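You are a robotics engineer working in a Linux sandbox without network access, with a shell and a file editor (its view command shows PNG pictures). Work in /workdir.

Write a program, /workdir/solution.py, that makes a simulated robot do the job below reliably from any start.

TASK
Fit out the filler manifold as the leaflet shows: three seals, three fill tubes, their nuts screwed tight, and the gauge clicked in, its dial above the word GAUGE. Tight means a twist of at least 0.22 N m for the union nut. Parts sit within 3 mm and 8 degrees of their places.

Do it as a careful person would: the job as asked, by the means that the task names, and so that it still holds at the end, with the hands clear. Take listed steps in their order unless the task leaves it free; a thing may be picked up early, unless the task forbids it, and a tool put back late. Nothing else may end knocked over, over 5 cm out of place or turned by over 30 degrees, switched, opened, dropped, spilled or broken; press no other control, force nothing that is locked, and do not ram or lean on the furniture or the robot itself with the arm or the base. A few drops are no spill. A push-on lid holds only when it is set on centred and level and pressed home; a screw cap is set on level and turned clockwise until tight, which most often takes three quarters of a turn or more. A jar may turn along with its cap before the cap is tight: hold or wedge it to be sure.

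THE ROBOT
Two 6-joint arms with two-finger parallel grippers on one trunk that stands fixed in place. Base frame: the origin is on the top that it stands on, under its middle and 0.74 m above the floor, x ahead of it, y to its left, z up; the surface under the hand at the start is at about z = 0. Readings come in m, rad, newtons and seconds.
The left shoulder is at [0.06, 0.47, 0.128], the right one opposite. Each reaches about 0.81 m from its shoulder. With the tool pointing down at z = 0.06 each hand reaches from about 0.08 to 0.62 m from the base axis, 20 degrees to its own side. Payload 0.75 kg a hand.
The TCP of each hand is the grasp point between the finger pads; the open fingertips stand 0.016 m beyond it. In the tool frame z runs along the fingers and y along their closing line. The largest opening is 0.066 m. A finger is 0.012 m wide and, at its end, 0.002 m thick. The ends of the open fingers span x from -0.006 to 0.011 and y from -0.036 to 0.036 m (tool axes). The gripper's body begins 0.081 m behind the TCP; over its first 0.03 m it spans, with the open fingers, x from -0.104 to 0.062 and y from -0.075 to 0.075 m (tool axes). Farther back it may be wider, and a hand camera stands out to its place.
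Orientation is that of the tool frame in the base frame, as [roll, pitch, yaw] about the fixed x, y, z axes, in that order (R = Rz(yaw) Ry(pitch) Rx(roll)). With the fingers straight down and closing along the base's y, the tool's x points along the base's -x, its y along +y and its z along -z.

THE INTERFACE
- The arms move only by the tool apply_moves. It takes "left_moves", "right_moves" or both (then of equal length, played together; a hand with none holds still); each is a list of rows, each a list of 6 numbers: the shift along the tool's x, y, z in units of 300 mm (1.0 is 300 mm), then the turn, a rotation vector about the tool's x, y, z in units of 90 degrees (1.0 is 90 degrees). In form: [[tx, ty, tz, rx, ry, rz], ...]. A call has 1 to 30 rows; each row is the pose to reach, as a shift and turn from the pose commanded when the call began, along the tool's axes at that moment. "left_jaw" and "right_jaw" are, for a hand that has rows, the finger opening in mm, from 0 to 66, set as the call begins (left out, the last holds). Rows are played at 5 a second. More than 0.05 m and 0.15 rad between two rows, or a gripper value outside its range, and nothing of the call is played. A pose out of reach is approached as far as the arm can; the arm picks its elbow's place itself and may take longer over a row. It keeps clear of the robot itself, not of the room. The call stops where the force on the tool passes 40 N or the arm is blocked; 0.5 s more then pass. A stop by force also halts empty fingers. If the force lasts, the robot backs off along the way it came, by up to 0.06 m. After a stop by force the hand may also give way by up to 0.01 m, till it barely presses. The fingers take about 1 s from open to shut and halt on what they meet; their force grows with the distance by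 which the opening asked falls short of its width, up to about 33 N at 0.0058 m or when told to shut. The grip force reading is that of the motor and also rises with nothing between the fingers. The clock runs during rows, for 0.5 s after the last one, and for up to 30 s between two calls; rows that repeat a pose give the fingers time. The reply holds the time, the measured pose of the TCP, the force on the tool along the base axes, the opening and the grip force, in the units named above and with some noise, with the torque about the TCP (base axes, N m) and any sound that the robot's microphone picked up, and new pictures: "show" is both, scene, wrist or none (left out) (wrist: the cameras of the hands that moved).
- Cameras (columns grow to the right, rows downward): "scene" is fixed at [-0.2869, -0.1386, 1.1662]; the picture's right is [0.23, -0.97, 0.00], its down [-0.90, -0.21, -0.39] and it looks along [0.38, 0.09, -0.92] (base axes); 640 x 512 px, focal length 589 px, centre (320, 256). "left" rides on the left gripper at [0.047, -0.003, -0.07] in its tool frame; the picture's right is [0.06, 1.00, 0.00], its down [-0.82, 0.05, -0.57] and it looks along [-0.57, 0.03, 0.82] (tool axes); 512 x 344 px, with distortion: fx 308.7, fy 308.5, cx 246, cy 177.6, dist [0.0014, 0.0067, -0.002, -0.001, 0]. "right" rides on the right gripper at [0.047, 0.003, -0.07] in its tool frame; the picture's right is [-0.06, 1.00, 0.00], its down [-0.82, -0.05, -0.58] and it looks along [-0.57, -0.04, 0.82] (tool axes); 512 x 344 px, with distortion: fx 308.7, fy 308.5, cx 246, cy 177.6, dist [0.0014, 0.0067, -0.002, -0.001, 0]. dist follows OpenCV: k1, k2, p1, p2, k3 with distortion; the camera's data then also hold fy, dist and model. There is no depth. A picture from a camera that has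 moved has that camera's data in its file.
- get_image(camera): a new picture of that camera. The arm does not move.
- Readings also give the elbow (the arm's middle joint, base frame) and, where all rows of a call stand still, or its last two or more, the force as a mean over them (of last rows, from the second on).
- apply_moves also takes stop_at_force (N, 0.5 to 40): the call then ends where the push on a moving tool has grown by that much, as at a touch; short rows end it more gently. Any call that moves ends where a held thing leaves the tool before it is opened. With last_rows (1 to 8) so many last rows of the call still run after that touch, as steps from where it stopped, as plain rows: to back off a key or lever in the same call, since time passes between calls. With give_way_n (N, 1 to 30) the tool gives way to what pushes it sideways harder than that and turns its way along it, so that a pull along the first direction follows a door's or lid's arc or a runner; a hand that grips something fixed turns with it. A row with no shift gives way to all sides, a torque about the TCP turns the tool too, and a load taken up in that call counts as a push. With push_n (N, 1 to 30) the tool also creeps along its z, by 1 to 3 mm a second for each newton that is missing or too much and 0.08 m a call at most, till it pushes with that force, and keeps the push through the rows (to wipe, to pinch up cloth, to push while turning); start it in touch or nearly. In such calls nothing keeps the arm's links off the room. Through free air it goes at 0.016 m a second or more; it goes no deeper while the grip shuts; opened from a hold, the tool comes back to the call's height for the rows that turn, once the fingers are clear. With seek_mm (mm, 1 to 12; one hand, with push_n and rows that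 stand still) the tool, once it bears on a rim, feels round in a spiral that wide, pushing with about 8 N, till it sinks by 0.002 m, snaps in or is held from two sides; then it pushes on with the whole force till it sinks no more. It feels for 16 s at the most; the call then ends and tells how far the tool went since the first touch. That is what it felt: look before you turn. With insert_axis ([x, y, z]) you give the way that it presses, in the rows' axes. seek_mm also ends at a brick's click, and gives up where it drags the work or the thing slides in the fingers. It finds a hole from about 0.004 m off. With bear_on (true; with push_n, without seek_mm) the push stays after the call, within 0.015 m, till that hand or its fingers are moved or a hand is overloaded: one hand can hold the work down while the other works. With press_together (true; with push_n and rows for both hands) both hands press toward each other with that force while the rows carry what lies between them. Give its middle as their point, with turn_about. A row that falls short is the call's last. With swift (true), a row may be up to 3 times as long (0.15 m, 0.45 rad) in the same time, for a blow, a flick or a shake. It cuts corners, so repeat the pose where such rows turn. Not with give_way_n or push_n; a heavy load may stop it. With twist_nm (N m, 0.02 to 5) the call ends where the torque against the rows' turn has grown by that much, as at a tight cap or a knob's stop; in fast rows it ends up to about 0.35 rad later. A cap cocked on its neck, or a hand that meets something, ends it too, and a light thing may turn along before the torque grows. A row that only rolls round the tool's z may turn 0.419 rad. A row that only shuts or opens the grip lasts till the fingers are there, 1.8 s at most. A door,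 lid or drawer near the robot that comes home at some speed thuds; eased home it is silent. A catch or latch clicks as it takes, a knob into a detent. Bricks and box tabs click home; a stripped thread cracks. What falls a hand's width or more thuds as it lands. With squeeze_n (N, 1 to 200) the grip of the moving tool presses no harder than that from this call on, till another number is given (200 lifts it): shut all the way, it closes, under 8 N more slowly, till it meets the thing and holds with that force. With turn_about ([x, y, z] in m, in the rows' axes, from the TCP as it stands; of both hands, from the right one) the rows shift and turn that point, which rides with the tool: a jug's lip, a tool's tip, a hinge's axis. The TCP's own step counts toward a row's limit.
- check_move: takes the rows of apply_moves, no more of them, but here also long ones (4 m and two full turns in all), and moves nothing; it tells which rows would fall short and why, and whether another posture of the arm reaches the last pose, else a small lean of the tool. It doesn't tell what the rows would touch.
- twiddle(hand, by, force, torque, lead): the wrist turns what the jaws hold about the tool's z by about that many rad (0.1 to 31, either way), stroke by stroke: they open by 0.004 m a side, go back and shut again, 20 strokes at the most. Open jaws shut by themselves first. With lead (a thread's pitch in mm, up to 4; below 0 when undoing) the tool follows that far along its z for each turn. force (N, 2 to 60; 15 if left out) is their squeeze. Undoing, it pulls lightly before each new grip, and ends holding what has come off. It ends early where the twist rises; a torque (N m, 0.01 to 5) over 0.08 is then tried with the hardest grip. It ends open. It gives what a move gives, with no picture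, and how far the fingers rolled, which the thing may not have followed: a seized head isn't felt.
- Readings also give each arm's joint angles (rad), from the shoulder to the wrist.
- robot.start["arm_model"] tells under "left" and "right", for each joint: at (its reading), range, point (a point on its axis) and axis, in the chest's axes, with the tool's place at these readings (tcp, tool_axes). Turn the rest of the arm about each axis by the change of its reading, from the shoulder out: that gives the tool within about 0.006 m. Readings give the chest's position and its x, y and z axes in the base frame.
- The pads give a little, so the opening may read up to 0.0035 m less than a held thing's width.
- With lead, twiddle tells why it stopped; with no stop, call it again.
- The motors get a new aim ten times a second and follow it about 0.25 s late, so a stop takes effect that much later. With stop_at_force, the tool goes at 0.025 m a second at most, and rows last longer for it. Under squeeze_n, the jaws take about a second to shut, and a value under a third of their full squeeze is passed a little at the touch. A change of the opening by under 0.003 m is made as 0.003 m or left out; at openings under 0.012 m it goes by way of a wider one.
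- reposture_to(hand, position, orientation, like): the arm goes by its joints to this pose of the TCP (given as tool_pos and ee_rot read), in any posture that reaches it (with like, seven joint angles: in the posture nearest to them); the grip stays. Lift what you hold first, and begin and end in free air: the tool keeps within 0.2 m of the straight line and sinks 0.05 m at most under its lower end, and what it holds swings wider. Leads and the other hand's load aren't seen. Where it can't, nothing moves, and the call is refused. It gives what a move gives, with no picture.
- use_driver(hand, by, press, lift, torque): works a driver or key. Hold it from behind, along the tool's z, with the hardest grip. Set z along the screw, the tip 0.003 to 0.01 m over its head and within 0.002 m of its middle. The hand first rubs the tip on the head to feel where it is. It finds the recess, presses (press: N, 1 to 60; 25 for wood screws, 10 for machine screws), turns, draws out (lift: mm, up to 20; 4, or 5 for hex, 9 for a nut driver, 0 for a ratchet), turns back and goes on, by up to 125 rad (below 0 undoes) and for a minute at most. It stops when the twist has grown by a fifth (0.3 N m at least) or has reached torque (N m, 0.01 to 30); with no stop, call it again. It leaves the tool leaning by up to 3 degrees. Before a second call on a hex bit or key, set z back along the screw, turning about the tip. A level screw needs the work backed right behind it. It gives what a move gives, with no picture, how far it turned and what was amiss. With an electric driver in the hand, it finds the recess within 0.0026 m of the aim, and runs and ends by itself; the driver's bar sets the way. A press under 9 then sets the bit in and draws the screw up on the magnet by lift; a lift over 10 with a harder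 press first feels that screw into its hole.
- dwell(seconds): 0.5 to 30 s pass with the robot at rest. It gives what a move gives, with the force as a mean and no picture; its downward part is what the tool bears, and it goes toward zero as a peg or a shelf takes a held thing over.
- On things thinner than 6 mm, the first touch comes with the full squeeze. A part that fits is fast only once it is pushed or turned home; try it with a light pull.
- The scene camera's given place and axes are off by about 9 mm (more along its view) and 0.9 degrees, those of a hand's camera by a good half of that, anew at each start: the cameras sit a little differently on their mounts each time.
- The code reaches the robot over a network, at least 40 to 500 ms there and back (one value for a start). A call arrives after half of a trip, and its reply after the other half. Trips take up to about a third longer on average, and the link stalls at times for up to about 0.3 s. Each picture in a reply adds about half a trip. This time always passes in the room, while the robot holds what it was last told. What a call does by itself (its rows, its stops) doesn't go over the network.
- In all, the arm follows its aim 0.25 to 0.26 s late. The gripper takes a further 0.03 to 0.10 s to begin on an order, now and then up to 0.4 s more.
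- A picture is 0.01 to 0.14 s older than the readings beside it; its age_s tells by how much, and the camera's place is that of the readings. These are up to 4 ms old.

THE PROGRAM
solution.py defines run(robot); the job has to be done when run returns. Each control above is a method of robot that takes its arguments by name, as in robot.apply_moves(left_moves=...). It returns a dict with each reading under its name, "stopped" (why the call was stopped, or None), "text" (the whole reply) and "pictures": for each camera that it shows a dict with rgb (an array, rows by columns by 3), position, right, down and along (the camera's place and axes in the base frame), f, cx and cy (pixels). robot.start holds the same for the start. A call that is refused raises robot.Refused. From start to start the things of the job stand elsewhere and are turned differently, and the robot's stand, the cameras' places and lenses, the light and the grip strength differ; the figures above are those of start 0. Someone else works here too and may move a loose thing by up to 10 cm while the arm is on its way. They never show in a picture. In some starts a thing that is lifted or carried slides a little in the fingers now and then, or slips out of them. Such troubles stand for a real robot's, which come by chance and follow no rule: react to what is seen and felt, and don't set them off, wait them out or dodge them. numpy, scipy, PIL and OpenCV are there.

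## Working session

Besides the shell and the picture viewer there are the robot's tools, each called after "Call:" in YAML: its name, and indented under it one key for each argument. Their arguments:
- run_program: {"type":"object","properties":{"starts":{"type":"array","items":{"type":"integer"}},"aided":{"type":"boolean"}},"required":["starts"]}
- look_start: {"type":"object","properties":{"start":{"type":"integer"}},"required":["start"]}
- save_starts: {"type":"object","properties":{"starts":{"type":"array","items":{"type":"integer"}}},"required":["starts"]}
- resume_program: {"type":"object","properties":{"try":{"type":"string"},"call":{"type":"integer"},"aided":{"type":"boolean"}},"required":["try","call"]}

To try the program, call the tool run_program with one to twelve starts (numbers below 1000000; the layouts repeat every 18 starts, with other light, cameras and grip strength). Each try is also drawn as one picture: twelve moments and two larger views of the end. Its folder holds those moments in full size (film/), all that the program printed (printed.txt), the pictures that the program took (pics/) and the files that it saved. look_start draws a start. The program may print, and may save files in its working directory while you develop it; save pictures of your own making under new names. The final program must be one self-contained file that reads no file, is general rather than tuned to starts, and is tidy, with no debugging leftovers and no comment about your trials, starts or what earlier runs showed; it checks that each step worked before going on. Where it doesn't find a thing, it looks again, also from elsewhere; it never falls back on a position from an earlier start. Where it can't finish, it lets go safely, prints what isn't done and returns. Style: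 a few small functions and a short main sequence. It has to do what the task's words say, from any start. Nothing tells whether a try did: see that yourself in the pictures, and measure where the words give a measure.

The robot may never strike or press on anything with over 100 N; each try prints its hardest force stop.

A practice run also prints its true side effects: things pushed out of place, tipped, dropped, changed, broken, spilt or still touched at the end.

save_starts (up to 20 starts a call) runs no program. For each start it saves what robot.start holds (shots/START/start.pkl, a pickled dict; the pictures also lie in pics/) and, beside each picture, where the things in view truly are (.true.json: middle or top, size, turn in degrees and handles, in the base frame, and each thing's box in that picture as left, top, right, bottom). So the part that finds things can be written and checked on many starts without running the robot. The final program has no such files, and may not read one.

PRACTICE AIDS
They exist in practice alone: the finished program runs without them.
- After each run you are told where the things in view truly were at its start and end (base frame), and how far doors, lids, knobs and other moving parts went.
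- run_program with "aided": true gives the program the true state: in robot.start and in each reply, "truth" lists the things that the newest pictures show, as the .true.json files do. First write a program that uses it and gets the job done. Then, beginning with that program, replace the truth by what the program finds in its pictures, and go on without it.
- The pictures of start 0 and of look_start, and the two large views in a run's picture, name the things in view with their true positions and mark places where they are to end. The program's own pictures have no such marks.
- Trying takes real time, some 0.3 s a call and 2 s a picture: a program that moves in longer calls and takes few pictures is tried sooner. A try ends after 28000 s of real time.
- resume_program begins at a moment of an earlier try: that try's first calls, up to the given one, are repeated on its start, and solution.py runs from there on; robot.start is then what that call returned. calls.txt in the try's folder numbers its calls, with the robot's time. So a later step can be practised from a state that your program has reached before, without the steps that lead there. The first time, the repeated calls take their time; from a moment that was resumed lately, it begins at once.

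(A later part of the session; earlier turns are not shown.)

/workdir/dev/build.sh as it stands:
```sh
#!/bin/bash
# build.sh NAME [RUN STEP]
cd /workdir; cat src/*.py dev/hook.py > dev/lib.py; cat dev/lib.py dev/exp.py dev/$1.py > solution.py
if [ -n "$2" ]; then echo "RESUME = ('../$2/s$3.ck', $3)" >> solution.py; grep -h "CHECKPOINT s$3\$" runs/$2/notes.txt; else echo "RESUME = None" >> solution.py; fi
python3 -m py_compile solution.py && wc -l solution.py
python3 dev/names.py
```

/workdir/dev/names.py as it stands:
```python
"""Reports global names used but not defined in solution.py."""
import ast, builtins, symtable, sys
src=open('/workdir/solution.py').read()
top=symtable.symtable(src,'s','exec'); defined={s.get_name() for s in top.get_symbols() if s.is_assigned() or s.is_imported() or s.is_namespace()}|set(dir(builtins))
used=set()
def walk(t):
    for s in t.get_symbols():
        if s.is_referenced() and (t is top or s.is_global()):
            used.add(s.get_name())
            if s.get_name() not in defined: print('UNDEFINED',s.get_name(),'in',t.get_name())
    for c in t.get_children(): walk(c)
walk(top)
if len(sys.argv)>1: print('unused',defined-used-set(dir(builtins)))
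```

```bash
cd /workdir && cat src/g_handle.py
```

```text
# ---------------------------------------------------------------- planning a carry

# How a part is held: grips (cost, tool pose in its frame), turns that leave it alike, its width and squeeze,
# the point that enters a seat first, and balls (mm) that cover it.
Hold = collections.namedtuple('Hold', 'grips spins width squeeze tip balls')
# Where a part goes: its poses there, how deep its tip goes in, how high the way in begins, and the fixture (edges, pose).
Seat = collections.namedtuple('Seat', 'poses depth over landmark')

PAD = MM * np.array([2.5, 0, 12])
FINGER_END = MM * np.array([(-6, 0, 16), (8.7, 0, 16)])
SPINS = pose(axes=rot(FULL_TURN[::2, None] * Z))
GAP = 0.016
HOVER = 0.04


def raised(T, height):
    return pose(height * Z) @ T


def low_grip(pitch, lowest, yaw=0, pad=PAD):
    """The tool's pose on an upright round part: pads on its axis, fingertips down to the given height."""
    axes = tool_axes(yaw * DEG, pitch * DEG)
    return pose((lowest - ((FINGER_END - pad) @ axes[2]).min()) * Z - axes @ pad, axes)


def round_grips(pitches, lowest, extra_cost=0):
    return [(abs(pitch) / 60 + extra_cost, low_grip(pitch, lowest)) for pitch in pitches]


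GAUGE_TIP = MM * np.array([54, 0, 12])
ON_ITS_PLUG = pose(axes=rot(Y * np.pi / 2)) @ pose(-GAUGE_TIP)
GAUGE_BALLS = [(0, 0, 12, 27), (32, 0, 12, 10), (48, 0, 12, 6)]

PITCHES = (0, 12, -12, 24, -24, 34, -34, -46)

SEAL_HOLD = Hold(round_grips(PITCHES, 3 * MM), SPINS, 0.024, 6, 0 * Z, [(0, 0, 5, 12)])
NUT_HOLD = Hold(round_grips(PITCHES, 4 * MM) + round_grips(PITCHES, 11 * MM, 0.3), SPINS, 0.04, 20, 0.02 * Z, [(0, 0, 15, 20)])
TUBE_HOLD = Hold([(abs(pitch - 64) / 60, low_grip(pitch, 0.1425)) for pitch in (64, 57, 71, 78)], SPINS, 0.012, 200, 0 * Z, [(0, 0, z, 7) for z in range(5, 140, 15)])
LYING_GAUGE = Hold([(abs(pitch - 20) / 150 + abs(skew) / 80 + back / 600, low_grip(pitch, 3.5 * MM, skew + back + 180 * (pitch < 0), PAD - 7 * MM * Z))
                    for pitch in (17, 24, 11, 30, 36, 0, -20, -30, -38, -46) for skew in (0, 18, -18, 36, -36) for back in (0, 180)],
                   pose()[None], 0.05, 200, GAUGE_TIP, GAUGE_BALLS)
STANDING_GAUGE = Hold([(abs(pitch + 38) / 60, inv(ON_ITS_PLUG) @ pose(0.054 * Z, tool_axes(yaw * DEG, pitch * DEG)) @ pose(-PAD + 7 * MM * Z))
                       for pitch in (-38, -30, -46) for yaw in (90, -90)], pose()[None], 0.024, 200, GAUGE_TIP, GAUGE_BALLS)


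def merit(station, arm, tools, top, width, but):
    """How good each tool pose is for going straight up to a height and down: free of things and within reach."""
    tips = np.vstack([FINGER_END + way * width / 2 * Y for way in (1, -1)])
    worst = np.where(apply(tools, tips)[..., 2].min(-1) > 0, 0, -np.inf)
    table, *solids = station.solids(arm, but, other_arm=False)
    for height in (0, top, top / 2):
        q = arm.joints(raised(tools, height))
        body = (apply(raised(tools, height), HAND_BALLS[:, :3])[..., 2] - HAND_BALLS[:, 3]).min(-1)
        score = 2 * np.minimum(arm.slack(q) - 0.25, 0) + 1.5 * np.minimum(q[:, 2] - 0.95, 0) - 2 * np.abs(tools[:, 2, 1])
        ok = (arm.slack(q) > 0.02) & np.isfinite(worst)
        room = np.minimum(arm.clearance(q[ok], solids + placed(pose(-0.015 * Z), [table]), width, NO_BALLS), body[ok])
        score[ok] += np.where(room > 0.003, 60 * np.minimum(room - 0.015, 0), -np.inf)
        worst = np.where(ok, np.minimum(worst, score), -np.inf)
    for T in station.mishaps:
        worst -= 0.5 * np.exp(-(norm(turn_of(inv(T) @ tools)) / 0.4) ** 2) * (norm(tools[:, :2, 3] - T[:2, 3]) < 0.03)
    return worst


def rise_of(part):
    return max(part.seat.over if part.seat else 0, HOVER)


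def carries(station, part, hold, sources, seat):
    """For each arm and grip, the merits of taking the part at each source pose to each pose of the seat."""
    width = min(hold.width + GAP, OPEN)
    for arm, (cost, grip) in itertools.product(station.arms, hold.grips):
        first = merit(station, arm, sources @ grip, rise_of(part), width, part)
        if np.isfinite(first.max()):
            second = merit(station, arm, seat.poses @ grip, max(seat.over, HOVER), width, part)
            way = norm(arm.joints(sources @ grip)[:, None] - arm.joints(seat.poses @ grip))
            yield arm, grip, first[:, None] + second - cost - 0.04 * way


def plan_carry(station, parts, hold, seat):
    """The best choice of part, arm, grip and pose in the seat; the part's frame is spun to suit the grip."""
    best, plan = -np.inf, None
    for part in parts:
        for arm, grip, merits in carries(station, part, hold, part.pose @ hold.spins, seat):
            i, j = np.unravel_index(np.argmax(merits), merits.shape)
            if merits[i, j] > best:
                best, plan = merits[i, j], (part, arm, grip, part.pose @ hold.spins[i], seat.poses[j])
    if plan is None:
        return None
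    part, arm, grip, part.pose, goal = plan
    note('plan', part.model.name, best, arm.name, 'pitch', np.arcsin((part.pose @ grip)[2, 0]) / DEG, arm.joints(part.pose @ grip), arm.joints(goal @ grip))
    return part, arm, grip, goal


def good_sources(station, part, hold, poses, seat):
    """Those of the poses from which the part could best be taken to the seat."""
    plain = hold._replace(grips=sorted(hold.grips, key=lambda grip: grip[0])[:6])
    merits = np.max([np.full(len(poses), -np.inf)] + [merits.max(1) for _, _, merits in carries(station, part, plain, poses, seat)], 0)
    best = np.argsort(-merits)[:40]
    if not np.isfinite(merits[best[0]]):
        raise Trouble(f'no arm can bring the {part.model.name} to its place')
    return poses[best[merits[best] > merits[best[0]] - 0.4]]


def halfway_seat(station, part, hold, seat):
    """Free places on the bench from which the part could be taken to the seat."""
    spots = station.manifold @ flat_pose(*RANDOM.uniform([-0.16, -0.42, -np.pi], [0.18, 0.3, np.pi], (900, 3)).T)
    spots = spots[distance(spots[:, :3, 3] + 0.005 * Z, station.solids(station.left, part, False)[1:]) > 0.02 + hold.width]
    return Seat((good_sources(station, part, hold, spots, seat)[:, None] @ hold.spins[::3]).reshape(-1, 4, 4), 0, HOVER, None)


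# ---------------------------------------------------------------- carrying

HOPS = np.vstack([0 * X, 0 * X, circle((0, 0, 0), 2.2, 5)[[0, 2, 4, 1, 3]]])


def look_again(station, part, hold, view):
    """Corrects a part's place from a close view, and gives how far it was off; a part that is gone is forgotten."""
    spread = [1.2 * MM, 2 * MM, 2 * MM, 0.15, 0.01, 0.01] if hold is STANDING_GAUGE else part.model.spread
    T, share, _ = fit_edges([(view, part.model.edges)], part.pose, spread, wide=True)
    agreed = 1 if part.seat else view.agreement(part.model.marks, T).mean()
    note('again', part.model.name, share, agreed, to_twist(inv(part.pose) @ T) / MM)
    if share < (0.35 if part.seat else 0.5) or agreed < 0.45:
        station.parts.remove(part)
        station.lost = part.pose[:3, 3]
        note_parts(station, view)
        raise Trouble(f'the {part.model.name} is not where it was')
    moved, part.pose = norm(T[:3, 3] - part.pose[:3, 3]), T
    return moved


def holds(arm, hold):
    return -0.006 < arm.width - hold.width < 0.004


def drift(station, views, seat):
    """How far from its known place the hand camera sees the seat."""
    if seat.landmark is None:
        return 0 * X
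    edges, T = seat.landmark
    mouth = inv(T) @ pose(seat.poses[0, :3, 3] + seat.depth * Z)
    others = [solid for part in station.parts if norm(part.pose[:3, 3] - T[:3, 3]) > 5 * MM for solid in part.solids()]
    seen, share, covariance = fit_edges([(view.without(others), edges) for view in views], T, [0.8 * MM, 0.8 * MM, 0.15 * MM] + [0.003] * 3, (4, 3, 2.5), mouth)
    shift = (seen @ mouth - T @ mouth)[:3, 3]
    note('drift', share, shift / MM, np.sqrt(np.diag(covariance))[:3] / MM)
    return shift * (share > 0.55 and norm(shift) < 2 * MM)


def sink(arm, put, tip, until, pushes, step=3.5 * MM):
    """Lowers the held part in short steps, with the next push at each stall; says whether it got down to that height above its place."""
    stalls = 0
    while stalls < len(pushes) and (height := arm.miss(put, tip)[2]) > until:
        arm.nudge(raised(put, height - step), tip, push=pushes[stalls])
        stalls = stalls + 1 if arm.miss(put, tip)[2] > height - step / 4 else 0
        note('  sink', arm.miss(put, tip) / MM, arm.reply[arm.name + '_ft_force'])
    return stalls < len(pushes)


class Carry:
    """One arm's hold on one part; held is the part's pose in the tool's frame."""

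    def __init__(self, station, arm, part, hold):
        self.station, self.arm, self.part, self.hold = station, arm, part, hold
        self.opening, self.held = min(hold.width + GAP, OPEN), None

    def take(self, grip):
        station, arm, part = self.station, self.arm, self.part
        station.take_turn(arm)
        for _ in range(3):
            view = station.look(arm, arm.joints(raised(part.pose @ grip, HOVER)), jaw=self.opening)
            if look_again(station, part, self.hold, view) < 0.006:
                break
        note_parts(station, view)
        if np.isinf(merit(station, arm, part.pose @ grip[None], rise_of(part), self.opening, part)[0]):
            raise Trouble(f'something is in the way of the {part.model.name}')
        arm.glide(raised(part.pose @ grip, 0.02), rest=2, show='wrist')
        look_again(station, part, self.hold, arm.view())
        arm.glide(raised(part.pose @ grip, 0.006))
        arm.settle(part.pose @ grip, PAD, 0.8 * MM, 5)
        arm.hold(8, jaw=0, squeeze_n=self.hold.squeeze)
        note('shut', arm.width, arm.miss(part.pose @ grip, PAD) / MM)
        if not holds(arm, self.hold):
            arm.hold(6, jaw=self.opening)
            raise Trouble(f'the fingers missed the {part.model.name}')
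        # The pads centre and square the part; only what lies in their plane stays as it was.
        off = to_twist(pose(-PAD) @ inv(arm.tool()) @ part.pose @ grip @ pose(PAD)) * [1, 0, 1, 0, 1, 0]
        self.held = pose(PAD) @ from_twist(off) @ pose(-PAD) @ inv(grip)
        self.bear()
        station.parts.remove(part)

    def lift(self, height):
        """Straight up: clear of where the part was, and on to the height at which it travels if the arm can."""
        arm, start = self.arm, self.arm.tool()
        path = arm.line(start, raised(start, max(height - self.part.pose[2, 3], rise_of(self.part))), 0.012)
        needed = arm.tool(path)[:, 2, 3] < start[2, 3] + rise_of(self.part) + 0.006
        free = (arm.slack(path) > 0.02) & (arm.clearance(path, self.station.solids(arm)) > 0.005)
        arm.follow(path[np.logical_and.accumulate(needed | free)])

    def measure(self, edges):
        """Finds the part's pose in the tool's frame from the newest picture; gives the picture with the part masked."""
        arm, held, view, best = self.arm, self.held, self.arm.view(), 0.33
        if not holds(arm, self.hold):
            raise Trouble(f'the {self.part.model.name} slipped out')
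        shares = []
        for slide, wide in ((0.6, False), (1, True), (3, True)):
            spread = [3 * MM * slide, 0.7 * MM, 3 * MM * slide, 0.012, 0.05 * slide, 0.012]
            T, share, _ = fit_edges([(view, edges)], arm.tool() @ held, spread, (8, 4, 2.5), inv(held) @ pose(PAD), wide)
            shares.append(round(float(share), 2))
            if share > best + 0.07:
                self.held, best = inv(arm.tool()) @ T, share
            if best > 0.85:
                break
        note('in hand', shares, to_twist(pose(-PAD) @ self.held @ inv(held) @ pose(PAD)) / MM, 'w', arm.width, 'TRUE', true_in_hand(arm, self.part, self.held), keep(arm, self.part, held))
        self.bear()
        return view.without(placed(arm.tool() @ self.held, self.part.model.solids))

    def bear(self):
        balls = MM * np.array(self.hold.balls)
        self.arm.load = np.c_[apply(self.held, balls[:, :3]), balls[:, 3]]

    def sight_tip(self, over):
        """Measures a held tube beside its seat, where its far end shows against the bare bench."""
        station, arm = self.station, self.arm
        tools = pose(np.vstack([circle((0, 0, 0), radius, 12) for radius in (50, 70, 90, 120)])) @ over
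        eyes, tips = (tools @ arm.eye)[:, None, :3, 3], (tools @ self.held)[:, None, :3, 3]
        behind = tips + (tips - eyes) * tips[..., 2:] / (eyes - tips)[..., 2:] * np.linspace(0, 1, 12)[:, None]
        q, solids = arm.joints(tools), station.solids(arm)
        bare = np.minimum(distance(behind, solids[1:]).min(1), 0.03)
        good = (arm.slack(q) > 0.03) & (arm.clearance(q, solids) > 0.012)
        station.look(arm, q[np.argmax(np.where(good, 100 * bare - norm(q - arm.joints(over)), -np.inf))])
        return self.measure(whole_tube_edges)

    def aim(self, seat, goal):
        """Brings the part over the seat and measures both, anew if it has slid; gives the tool's pose at which it would be home."""
        station, arm = self.station, self.arm
        for _ in range(3):
            views = [self.sight_tip(raised(goal @ inv(self.held), seat.over))] if self.hold is TUBE_HOLD else []
            before = self.held
            station.look(arm, arm.joints(raised(goal @ inv(self.held), seat.over)))
            views.append(self.measure(self.part.model.edges))
            slide = to_twist(pose(-PAD) @ self.held @ inv(before) @ pose(PAD))
            if self.hold is TUBE_HOLD and norm(slide[:3]) < MM and norm(slide[3:]) < DEG:
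                self.held = before
                break
            if self.hold is not TUBE_HOLD and norm(slide[:3]) < 2 * MM and norm(slide[3:]) < 2.5 * DEG:
                break
        return pose(drift(station, views, seat)) @ goal @ inv(self.held)

    def set_in(self, seat, goal):
        """Lowers the part into the seat, trying round about where it lands on the rim; gives the tool's pose at home."""
        arm = self.arm
        for hop in HOPS:
            put = pose(hop) @ self.aim(seat, goal)
            tip = apply(self.held, self.hold.tip[None])[0]
            arm.glide(raised(put, seat.depth + 8 * MM))
            arm.settle(raised(put, seat.depth + 3.5 * MM), tip, 0.6 * MM, 6)
            if not seat.depth:
                arm.nudge(raised(put, -2 * MM), tip, push=2)
                return put
            if sink(arm, put, tip, seat.depth - 8 * MM, (0, 0.3, 1)):
                break
            note('landed on the rim', hop / MM)
            arm.glide(raised(arm.tool(), 0.012))
        else:
            raise Trouble(f'the {self.part.model.name} did not go in')
        for height in np.arange(seat.depth - 0.02, 0.005, -0.02):
            arm.glide(raised(put, height), step=0.005, push=0)
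            note('  down', arm.miss(put, tip) / MM, arm.reply[arm.name + '_ft_force'])
            if not sink(arm, put, tip, height + 0.006, (1, 2, 4)):
                break
        else:
            sink(arm, put, tip, 0.006, (0, 1, 2, 4))
            sink(arm, put, tip, -1 * MM, (0.5, 1.5))
        note('down', arm.miss(put, tip) / MM)
        if arm.miss(put, tip)[2] > 0.007:
            raise Trouble(f'the {self.part.model.name} stuck on its way in')
        return put

    def let_go(self):
        self.station.parts.append(self.part)
        self.arm.load = NO_BALLS
        self.arm.hold(5, jaw=min(self.hold.width + GAP * 0.75, OPEN))
        self.arm.glide(raised(self.arm.tool(), HOVER - 0.005), rest=2, show='wrist')

    def give_up(self, seat, goal):
        """Returns the part to where it was taken; one that has slipped out is expected in the seat that it was over."""
        station, arm, part = self.station, self.arm, self.part
        arm.hold(4, show='wrist')
        arm.view()
        now = arm.tool() @ self.held
        station.lost = now[:3, 3]
        if holds(arm, self.hold):
            station.mishaps.append(arm.tool())
            height = max(part.pose[2, 3] + rise_of(part), goal[2, 3] + seat.over)
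            arm.glide(raised(arm.tool(), max(height - now[2, 3], 0)), step=0.006)
            self.set_in(part.seat or Seat(part.pose[None], 0, HOVER, None), part.pose)
            return self.let_go()
        if seat.landmark and norm((now - goal)[:2, 3]) < 0.015:
            part.pose, part.seat = goal, seat
        if part.seat and norm((now - part.pose)[:2, 3]) < 0.015:
            station.parts.append(part)


def carry(station, parts, hold, seat, finish=None):
    """Takes one of the parts to the seat, and gives it and the arm, which ends just above it."""
    plan = plan_carry(station, parts, hold, seat)
    if plan is None:
        raise Trouble(f'no arm can carry the {parts[0].model.name}')
    part, arm, grip, goal = plan
    job = Carry(station, arm, part, hold)
    job.take(grip)
    try:
        job.lift(goal[2, 3] + seat.over)
        put = job.set_in(seat, goal)
        if finish:
            finish(arm, put)
    except Trouble as trouble:
        note('carry trouble', trouble, arm.width)
        job.give_up(seat, goal)
        raise
    part.pose, part.seat = goal, seat if seat.landmark else None
    job.let_go()
    return part, arm


def bring(station, parts, hold, seat):
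    """Carries a part to the seat, by way of a free place on the bench where no grip serves for the whole way."""
    if plan_carry(station, parts, hold, seat) is None:
        parts = [carry(station, parts, hold, halfway_seat(station, parts[0], hold, seat))[0]]
    return carry(station, parts, hold, seat)
```

```bash
cd /workdir && cat src/h_job.py; cat dev/exp.py; cat dev/toss.py; cat dev/tr.sh dev/n.sh dev/show.py dev/ph.py dev/sub.py
```

```text
# ---------------------------------------------------------------- the job

# The union nut's thread is three turns long; the torque that counts as tight allows for the friction in its reading.
THREAD = 6 * np.pi
TIGHT = 0.42
NUT_OPENING = 0.054


def spare(station, model):
    """The parts of a kind that are not fitted yet; the bench is searched for any that have gone."""
    def known():
        return [part for part in station.parts if part.model is model and not part.fitted]

    find_loose_parts(station, count=4 if known() else 16)
    if not known():
        raise Trouble(f'no {model.name} was found')
    return known()


def port_seat(station, port, height, depth, over):
    return Seat(station.manifold @ pose(port + height * Z) @ SPINS, depth, over, (manifold_edges, station.manifold))


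def seal_is_seated(station, arm, seal):
    """Measures the seal on its port from two sides."""
    views, goal = [arm.view()], seal.pose
    options = viewpoints(arm, station.solids(arm), [goal[:3, 3]], [0.14], FULL_TURN[::3], np.array([-15, 0, 15, 30]) * DEG, 0.015)
    across = np.abs(arm.tool(options)[:, :3, 1] @ arm.tool()[:3, 1])
    if len(options):
        views.append(station.look(arm, options[np.argmin(3 * across + norm(options - arm.q))]))
    for view in views:
        view.camera = pose(-drift(station, [view], seal.seat)) @ view.camera
    seal.pose, share, _ = fit_edges([(view, seal_top_edges) for view in views], goal, [3 * MM] * 3 + [0.15, 0.15, 1e-4], (10, 6, 4, 2.5), pose(5 * MM * Z))
    off = to_twist(pose(-5 * MM * Z) @ inv(goal) @ seal.pose @ pose(5 * MM * Z))
    note('seated?', share, off / MM, true_of(seal))
    return share > 0.5 and norm(off[:2]) < 2.2 * MM and off[2] < 1.7 * MM and norm(off[3:5]) < 6.5 * DEG


def fit_seal(station, port):
    seat = port_seat(station, port, -2 * MM, 0, 0.022)
    seals = spare(station, SEAL)
    seal, arm = bring(station, [seal for seal in seals if seal.seat] or seals, SEAL_HOLD, seat)
    seal.fitted = seal_is_seated(station, arm, seal)
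    if not seal.fitted:
        seal.pose = pose(seal.pose[:3, 3])
        raise Trouble('the seal did not sit in its recess')


def fit_tube(station, port):
    seat = port_seat(station, port, -0.1265, 0.1345, 0.147)._replace(landmark=(seal_top_edges, station.manifold @ pose(port - 2 * MM * Z)))
    tube, arm = carry(station, spare(station, TUBE), TUBE_HOLD, seat)
    T, share, _ = fit_edges([(arm.view(), tube_edges)], tube.pose, [2 * MM] * 3 + [1e-4] * 3, wide=True)
    note('tube home?', share, to_twist(inv(tube.pose) @ T) / MM, true_of(tube))
    tube.fitted = True


def fit_nut(station, port):
    nut, arm = bring(station, spare(station, NUT), NUT_HOLD, port_seat(station, port, -1 * MM, 0.02, 0.055))
    nut.fitted = True


def twist(arm, by):
    """Rolls the wrist clockwise, seen from above; gives the torque that it then holds."""
    rows = int(abs(by) / 0.38) + 1
    arm.send(arm.aim + np.outer(np.r_[np.arange(1, rows + 1) / rows, 1], [0, 0, 0, 0, 0, -arm.side * by]))
    return abs(arm.reply[arm.name + '_wrist_torque'][2])


def stroke(arm, grip, squeeze, stride, most, limit):
    """Grips the nut and turns it in strides, up to an angle or a torque; gives both, with open jaws."""
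    arm.settle(grip, PAD * Z, 0.8 * MM, 5)
    arm.hold(7, jaw=0, squeeze_n=squeeze)
    if not holds(arm, NUT_HOLD):
        raise Trouble('the fingers missed the nut')
    arm.nudge(raised(arm.tool(), -MM), PAD * Z, push=2)
    first, torque, log = arm.q[5], 0, []
    for _ in range(count := int(most / stride) + 1):
        torque = twist(arm, most / count / (1 if torque < 0.2 else 2))
        log.append((torque, round(float(norm(arm.miss(grip, PAD * Z)[:2])) / MM, 1)))
        if torque >= limit:
            break
    arm.send(np.r_[arm.aim[:5], arm.q[5]][None])
    arm.hold(4, jaw=NUT_OPENING)
    note('stroke', abs(arm.q[5] - first), log)
    return abs(arm.q[5] - first), torque


def free_roll(station, arm, nut):
    """The longest clockwise roll round the nut that is free: how good it is, its first grip and its angle."""
    tools = nut.pose @ SPINS @ low_grip(0, 4 * MM, pad=PAD * [0.3, 0, 1])
    rolls, merits = arm.side * arm.joints(tools)[:, 5], merit(station, arm, tools, HOVER, NUT_OPENING, nut)
    runs = itertools.groupby(np.argsort(-rolls), lambda i: np.isfinite(merits[i]) and abs(rolls[i]) < 2.7)
    run = max((list(run) for free, run in runs if free), key=len, default=[0])
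    return np.median(merits[run]) + len(run) / 10, tools[run[0]], rolls[run[0]] - rolls[run[-1]]


def tighten_nut(station, port):
    """Runs the nut down most of its thread with a light grip, then on in small steps with a firm one until it is tight."""
    nut = min((part for part in station.parts if part.model is NUT), key=lambda part: norm(part.pose[:3, 3] - apply(station.manifold, port[None])))
    arm = max(station.arms, key=lambda arm: free_roll(station, arm, nut)[0])
    _, grip, roll = free_roll(station, arm, nut)
    note('roll', arm.name, roll)
    if roll < 1:
        raise Trouble('no hand has room to turn the nut')
    station.take_turn(arm)
    view = station.look(arm, arm.joints(raised(grip, HOVER)), jaw=NUT_OPENING)
    grip = pose(drift(station, [view], nut.seat)) @ grip
    arm.glide(raised(grip, 0.008))
    torque = 0
    for _ in range(int(1.5 * THREAD / roll) + 4):
        free = 0.93 * THREAD - nut.turned
        firm = free < 0.3 or torque >= 0.2
        manner = (200, 0.08, min(roll, 2.6), TIGHT) if firm else (18, 1.3, min(roll, free), 0.2)
        turn, torque = stroke(arm, raised(grip, -6 * MM * min(nut.turned / THREAD, 1)), *manner)
        nut.turned += turn
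        if firm and torque >= TIGHT:
            break
        for _ in range(2):
            twist(arm, -turn / 2)
    else:
        raise Trouble('the nut did not get tight')
    note('tight', nut.turned / 2 / np.pi, torque)
    arm.glide(raised(arm.tool(), HOVER + 0.01), rest=2, show='wrist')
    arm.view()


def click_in(arm, put):
    """Presses the plug home, harder each time; without a sound of the catch, a light pull has to show that it holds."""
    for force in (10, 16, 22, 28, 34, 0):
        if 'snap' in arm.heard or 'click' in arm.heard:
            return arm.nudge(arm.tool(), PAD, push=0)
        arm.nudge(arm.tool(), PAD, push=force, rest=3)
        note('press', force, arm.miss(put, PAD) / MM, arm.reply[arm.name + '_ft_force'])
    low = arm.tool()
    for _ in range(2):
        arm.nudge(raised(arm.tool(), 2.5 * MM), PAD, push=0)
    if arm.miss(low, PAD)[2] > 2 * MM or arm.miss(put, PAD)[2] > 3 * MM:
        raise Trouble('the gauge did not click in')


def stand_seat(station, gauge, socket):
    """Looks at the stand from close by; gives the gauge's poses in it from which it can be taken on to the socket."""
    arm = station.right
    options = viewpoints(arm, station.solids(arm), [station.stand[:3, 3]], (0.2, 0.25), FULL_TURN[::6], np.array([0, 15, 30]) * DEG)
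    station.take_turn(arm)
    view = station.look(arm, options[np.argmin(norm(options - arm.q))], jaw=OPEN)
    T, share, _ = fit_edges([(view, STAND.edges)], station.stand, [3 * MM, 3 * MM, MM, 1e-3, 1e-3, 0.05], wide=True)
    note('stand', share, to_twist(inv(station.stand) @ T) / MM)
    station.stand = T if share > 0.5 else station.stand
    poses = good_sources(station, gauge, STANDING_GAUGE, station.stand @ pose(15.6 * MM * Z) @ SPINS @ ON_ITS_PLUG, socket)
    return Seat(poses, 0.015, HOVER, (STAND.edges, station.stand))


def fit_gauge(station):
    """Stands the gauge up in its stand, takes it again from above and clicks it in with its dial to the front."""
    socket = Seat((station.manifold @ pose(SOCKET - 0.0135 * Z) @ ON_ITS_PLUG)[None], 0.0135, HOVER, (manifold_edges, station.manifold))
    gauges = spare(station, GAUGE)
    if gauges[0].seat is None:
        gauges = [bring(station, gauges, LYING_GAUGE, stand_seat(station, gauges[0], socket))[0]]
        checkpoint(station, 'stood')
    elif plan_carry(station, gauges, STANDING_GAUGE, socket) is None:
        gauges = [carry(station, gauges, STANDING_GAUGE, stand_seat(station, gauges[0], socket))[0]]
    station.left.heard = station.right.heard = ''
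    gauge, arm = carry(station, gauges, STANDING_GAUGE, socket, click_in)
    gauge.fitted = True


def back_off(station):
    """Frees the busy hand and lifts it clear."""
    arm = station.busy
    station.mishaps.append(arm.tool())
    arm.load = NO_BALLS
    with contextlib.suppress(Trouble):
        arm.hold(5, jaw=min(arm.width + GAP / 2, OPEN))
        arm.glide(raised(arm.tool(), 0.03 * (arm.tool()[2, 3] < 0.3)))


def attempt(station, step, *details):
    for tries_left in range(5, -1, -1):
        try:
            return step(station, *details)
        except Trouble as trouble:
            note('TROUBLE', step.__name__, trouble)
            back_off(station)
            if not tries_left:
                raise


def get_ready(station):
    for arm in station.arms:
        calibrate(station, arm)
    survey(station)


STEPS = [('finding the manifold and the parts', get_ready),
         *[(f'the seal of head {k + 1}', fit_seal, PORTS[k]) for k in (0, 2, 1)],
         *[(f'the tube of head {k + 1}', fit_tube, PORTS[k]) for k in (2, 1, 0)],
         *[(f'{what} the nut of head {k + 1}', step, PORTS[k]) for k in (0, 2, 1) for what, step in (('setting', fit_nut), ('tightening', tighten_nut))],
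         ('the gauge', fit_gauge)]


def truth(name):
    return [(np.round(np.array(t['centre']) / MM).astype(int).tolist(), t['tilt'], t['yaw']) for t in ROBOT[0].truth if t['name'] == name]
def toss(station, part, hold, R, centre, low):
    """Lets a part go in another attitude, as low as the arm can."""
    for h in np.arange(low, 0.16, 0.012):
        xy = apply(station.manifold, RANDOM.uniform([-0.15, -0.36, 0], [0.14, 0.2, 0], (400, 3)))
        xy = xy[distance(xy + 0.005 * Z, station.solids(station.left, part, False)[1:]) > (0.085 if part.model is TUBE else 0.06)][:25]
        poses = (pose(xy + h * Z)[:, None] @ SPINS[::2] @ pose(axes=R) @ pose(-centre)).reshape(-1, 4, 4)
        plan = plan_carry(station, [part], hold, Seat(poses, 0, HOVER, None))
        if plan: break
    part, arm, grip, goal = plan
    note('toss', part.model.name, h)
    job = Carry(station, arm, part, hold); job.take(grip); job.lift(0.1)
    station.go(arm, arm.joints(raised(goal @ grip, HOVER))); arm.glide(goal @ grip)
    part.pose, part.seat = goal, None
    job.let_go(); station.parts.remove(part)
    c = apply(goal, centre[None])[0] * [1, 1, 0] + 0.012 * Z
    SPOTS.append(c); station.fixtures = station.fixtures + [rod(c / MM * [1, 1, 0], c / MM * [1, 1, 4], 35)]
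    return c
SPOTS = []
def photos(station, c, n=7):
    for k in range(n):
        arm = station.right if c[1] < 0.05 else station.left
        station.take_turn(arm)
        q = viewpoints(arm, station.solids(arm), [c], [(0.15, 0.15, 0.17, 0.15, 0.33, 0.33, 0.42)[k]], FULL_TURN[::3], DEG * np.array([(0, 20, 40, -30, 0, 25, 45)[k]]), 0.012)
        if len(q): station.look(arm, q[RANDOM.integers(len(q))], jaw=OPEN); note('PHOTO', c)
@harness
def run(robot):
    station = Station(robot); get_ready(station); fixtures = station.fixtures; EDGE = int(robot.start['pictures']['scene']['rgb'].sum()) % 2
    of = lambda m: [p for p in station.parts if p.model is m]
    jobs = [(lambda: of(NUT)[0], NUT_HOLD, rot(Y * 90 * DEG), 0.012 * Z, 0.022), (lambda: of(NUT)[0], NUT_HOLD, rot(Y * 145 * DEG), 0.012 * Z, 0.03),
            (lambda: of(SEAL)[0], SEAL_HOLD, rot(Y * 90 * DEG), 0.005 * Z, 0.013), (lambda: of(TUBE)[0], TUBE_HOLD, rot(Y * 88 * DEG), 0.085 * Z, 0.012)]
    for part, *rest in jobs:
        try: photos(station, toss(station, part(), *rest))
        except Trouble as t: note('TROUBLE', t); back_off(station)
    if EDGE:
        socket = Seat((station.manifold @ pose(SOCKET - 0.0135 * Z) @ ON_ITS_PLUG)[None], 0.0135, HOVER, (manifold_edges, station.manifold))
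        g = bring(station, of(GAUGE), LYING_GAUGE, stand_seat(station, of(GAUGE)[0], socket))[0]
        photos(station, toss(station, g, STANDING_GAUGE, rot(Y * 23 * DEG) @ rot(X * 90 * DEG), 0.012 * Z, 0.027))
    else:
        photos(station, toss(station, of(GAUGE)[0], LYING_GAUGE, rot(Y * -140 * DEG), 0.012 * Z, 0.035))
    station.fixtures = fixtures
    for arm in station.arms: station.take_turn(arm)
    checkpoint(station, 's1')
#!/bin/bash
for r in runs/$1*; do echo "## ${r#runs/}: $(grep -E 'TROUBLE|landed|carry trouble|Traceback' $r/notes.txt | sed -E 's/ \[.*\]$//; s/TROUBLE //; s/the (left|right) arm was held up: stopped in row//; s/; the commanded.*//; s/\(the readings.*//; s/landed on the rim/RIM/' | grep -v 'carry trouble' | cut -c1-75 | head -${2:-14} | tr '\n' ';')"; done
#!/bin/bash
# compact notes: n.sh RUN [exclude regex]
grep -v -E "${2:-XXXX}" runs/$1*/notes.txt -h | sed -E 's/([0-9]\.[0-9][0-9])[0-9]+/\1/g; s/ +/ /g; s/array//g; s/np.float64//g' | cut -c1-${3:-200}
import sys; sys.path.insert(0,'dev')
from lib import *
from mont import mont
def overlay(view, sets, scale=1, text='', crop=None):
    im=cv2.resize(view.picture['rgb'][:,:,::-1],None,fx=scale,fy=scale,interpolation=cv2.INTER_CUBIC)
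    for P,col in sets:
        for u in (view.pixels(P) if P.shape[-1]==3 else P):
            if np.all(np.abs(u)<3000): cv2.circle(im,tuple(np.round(((u+.5)*scale-.5)*16).astype(int)),14,col,-1,cv2.LINE_AA,4)
    if crop is not None:
        c,h=crop; u=np.int32(view.pixels(np.array(c))*scale); h=int(h*scale); im=np.pad(im,((h,h),(h,h),(0,0))); u=np.clip(u,0,np.array(im.shape[1::-1])-2*h); im=im[u[1]:u[1]+2*h,u[0]:u[0]+2*h]
    im=im[::-1,::-1].copy(); cv2.putText(im,str(text),(5,15),0,0.5,(0,255,255),1); return im
def stream(f):
    out=[]
    with open(f,'rb') as h:
        while True:
            try: out.append(pickle.load(h))
            except EOFError: return out
def views(run):
    V={}
    for n,name,pic,q,w,eye,err,cam in stream(run+'/views.pkl'):
        v=View(pic,cam,finger_outlines(eye,w)); v.name,v.q,v.w,v.eye,v.err,v.n=name,q,w,eye,err,n; V[n]=v
    return V
R_,G_,B_,Y_=(0,0,255),(0,255,0),(255,100,0),(0,255,255)
import sys,glob,re; sys.path.insert(0,'/workdir/dev')
from show import *
def photos(pref='031'):
    for run in sorted(glob.glob('runs/%s_*'%pref)):
        V=views(run); C={c[0]:c[3].get('truth') for c in stream(run+'/calls.pkl')}; name=None
        for l in open(run+'/notes.txt'):
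            if '] toss' in l: name=l.split()[2]
            if 'PHOTO' in l:
                n=int(l[1:l.index(']')]); c=np.array(list(map(float,l[l.rindex('[')+1:l.rindex(']')].split())))
                ts=[t for t in C[n] if t['name']==TRUE_NAME[name] and t['centre'][2]<.04]
                t=min(ts,key=lambda t:norm(t['centre']-c)) if ts else None
                if t and norm(t['centre']-c)<.2: yield run,n,name,V[n],t
if __name__=='__main__':
    ims=[]
    for run,n,name,v,t in photos():
        if name in sys.argv[1:]:
            d=norm(v.camera[:3,3]-t['centre']); half=dict(nut=.032,seal=.025,gauge=.06,tube=.1)[name]*308/d
            im=overlay(v,[],min(100/half,5),'',crop=(t['centre'],half)); im=cv2.resize(im,(200,200)); cv2.putText(im,'%s %d t%d'%(run[-2:],n,t['tilt']),(3,12),0,.45,(0,255,255),1); ims.append(im)
    mont(ims,'v/m.png',8)
def sub(f,a,b,n=1):
    s=open('/workdir/src/'+f).read(); assert s.count(a)>=1,(f,a); assert n!=1 or s.count(a)==1,(f,a,s.count(a)); open('/workdir/src/'+f,'w').write(s.replace(a,b))
def cut(f,a,b,new):
    """replace from the text a up to (not including) the text b"""
    s=open('/workdir/src/'+f).read(); assert s.count(a)==1,(f,a,s.count(a)); i=s.index(a); j=len(s) if b is None else s.index(b,i+1); open('/workdir/src/'+f,'w').write(s[:i]+new+s[j:])
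```

```bash
cd /workdir && dev/build.sh full && cp -r src /tmp/src_032
```

```text
1701 solution.py
```

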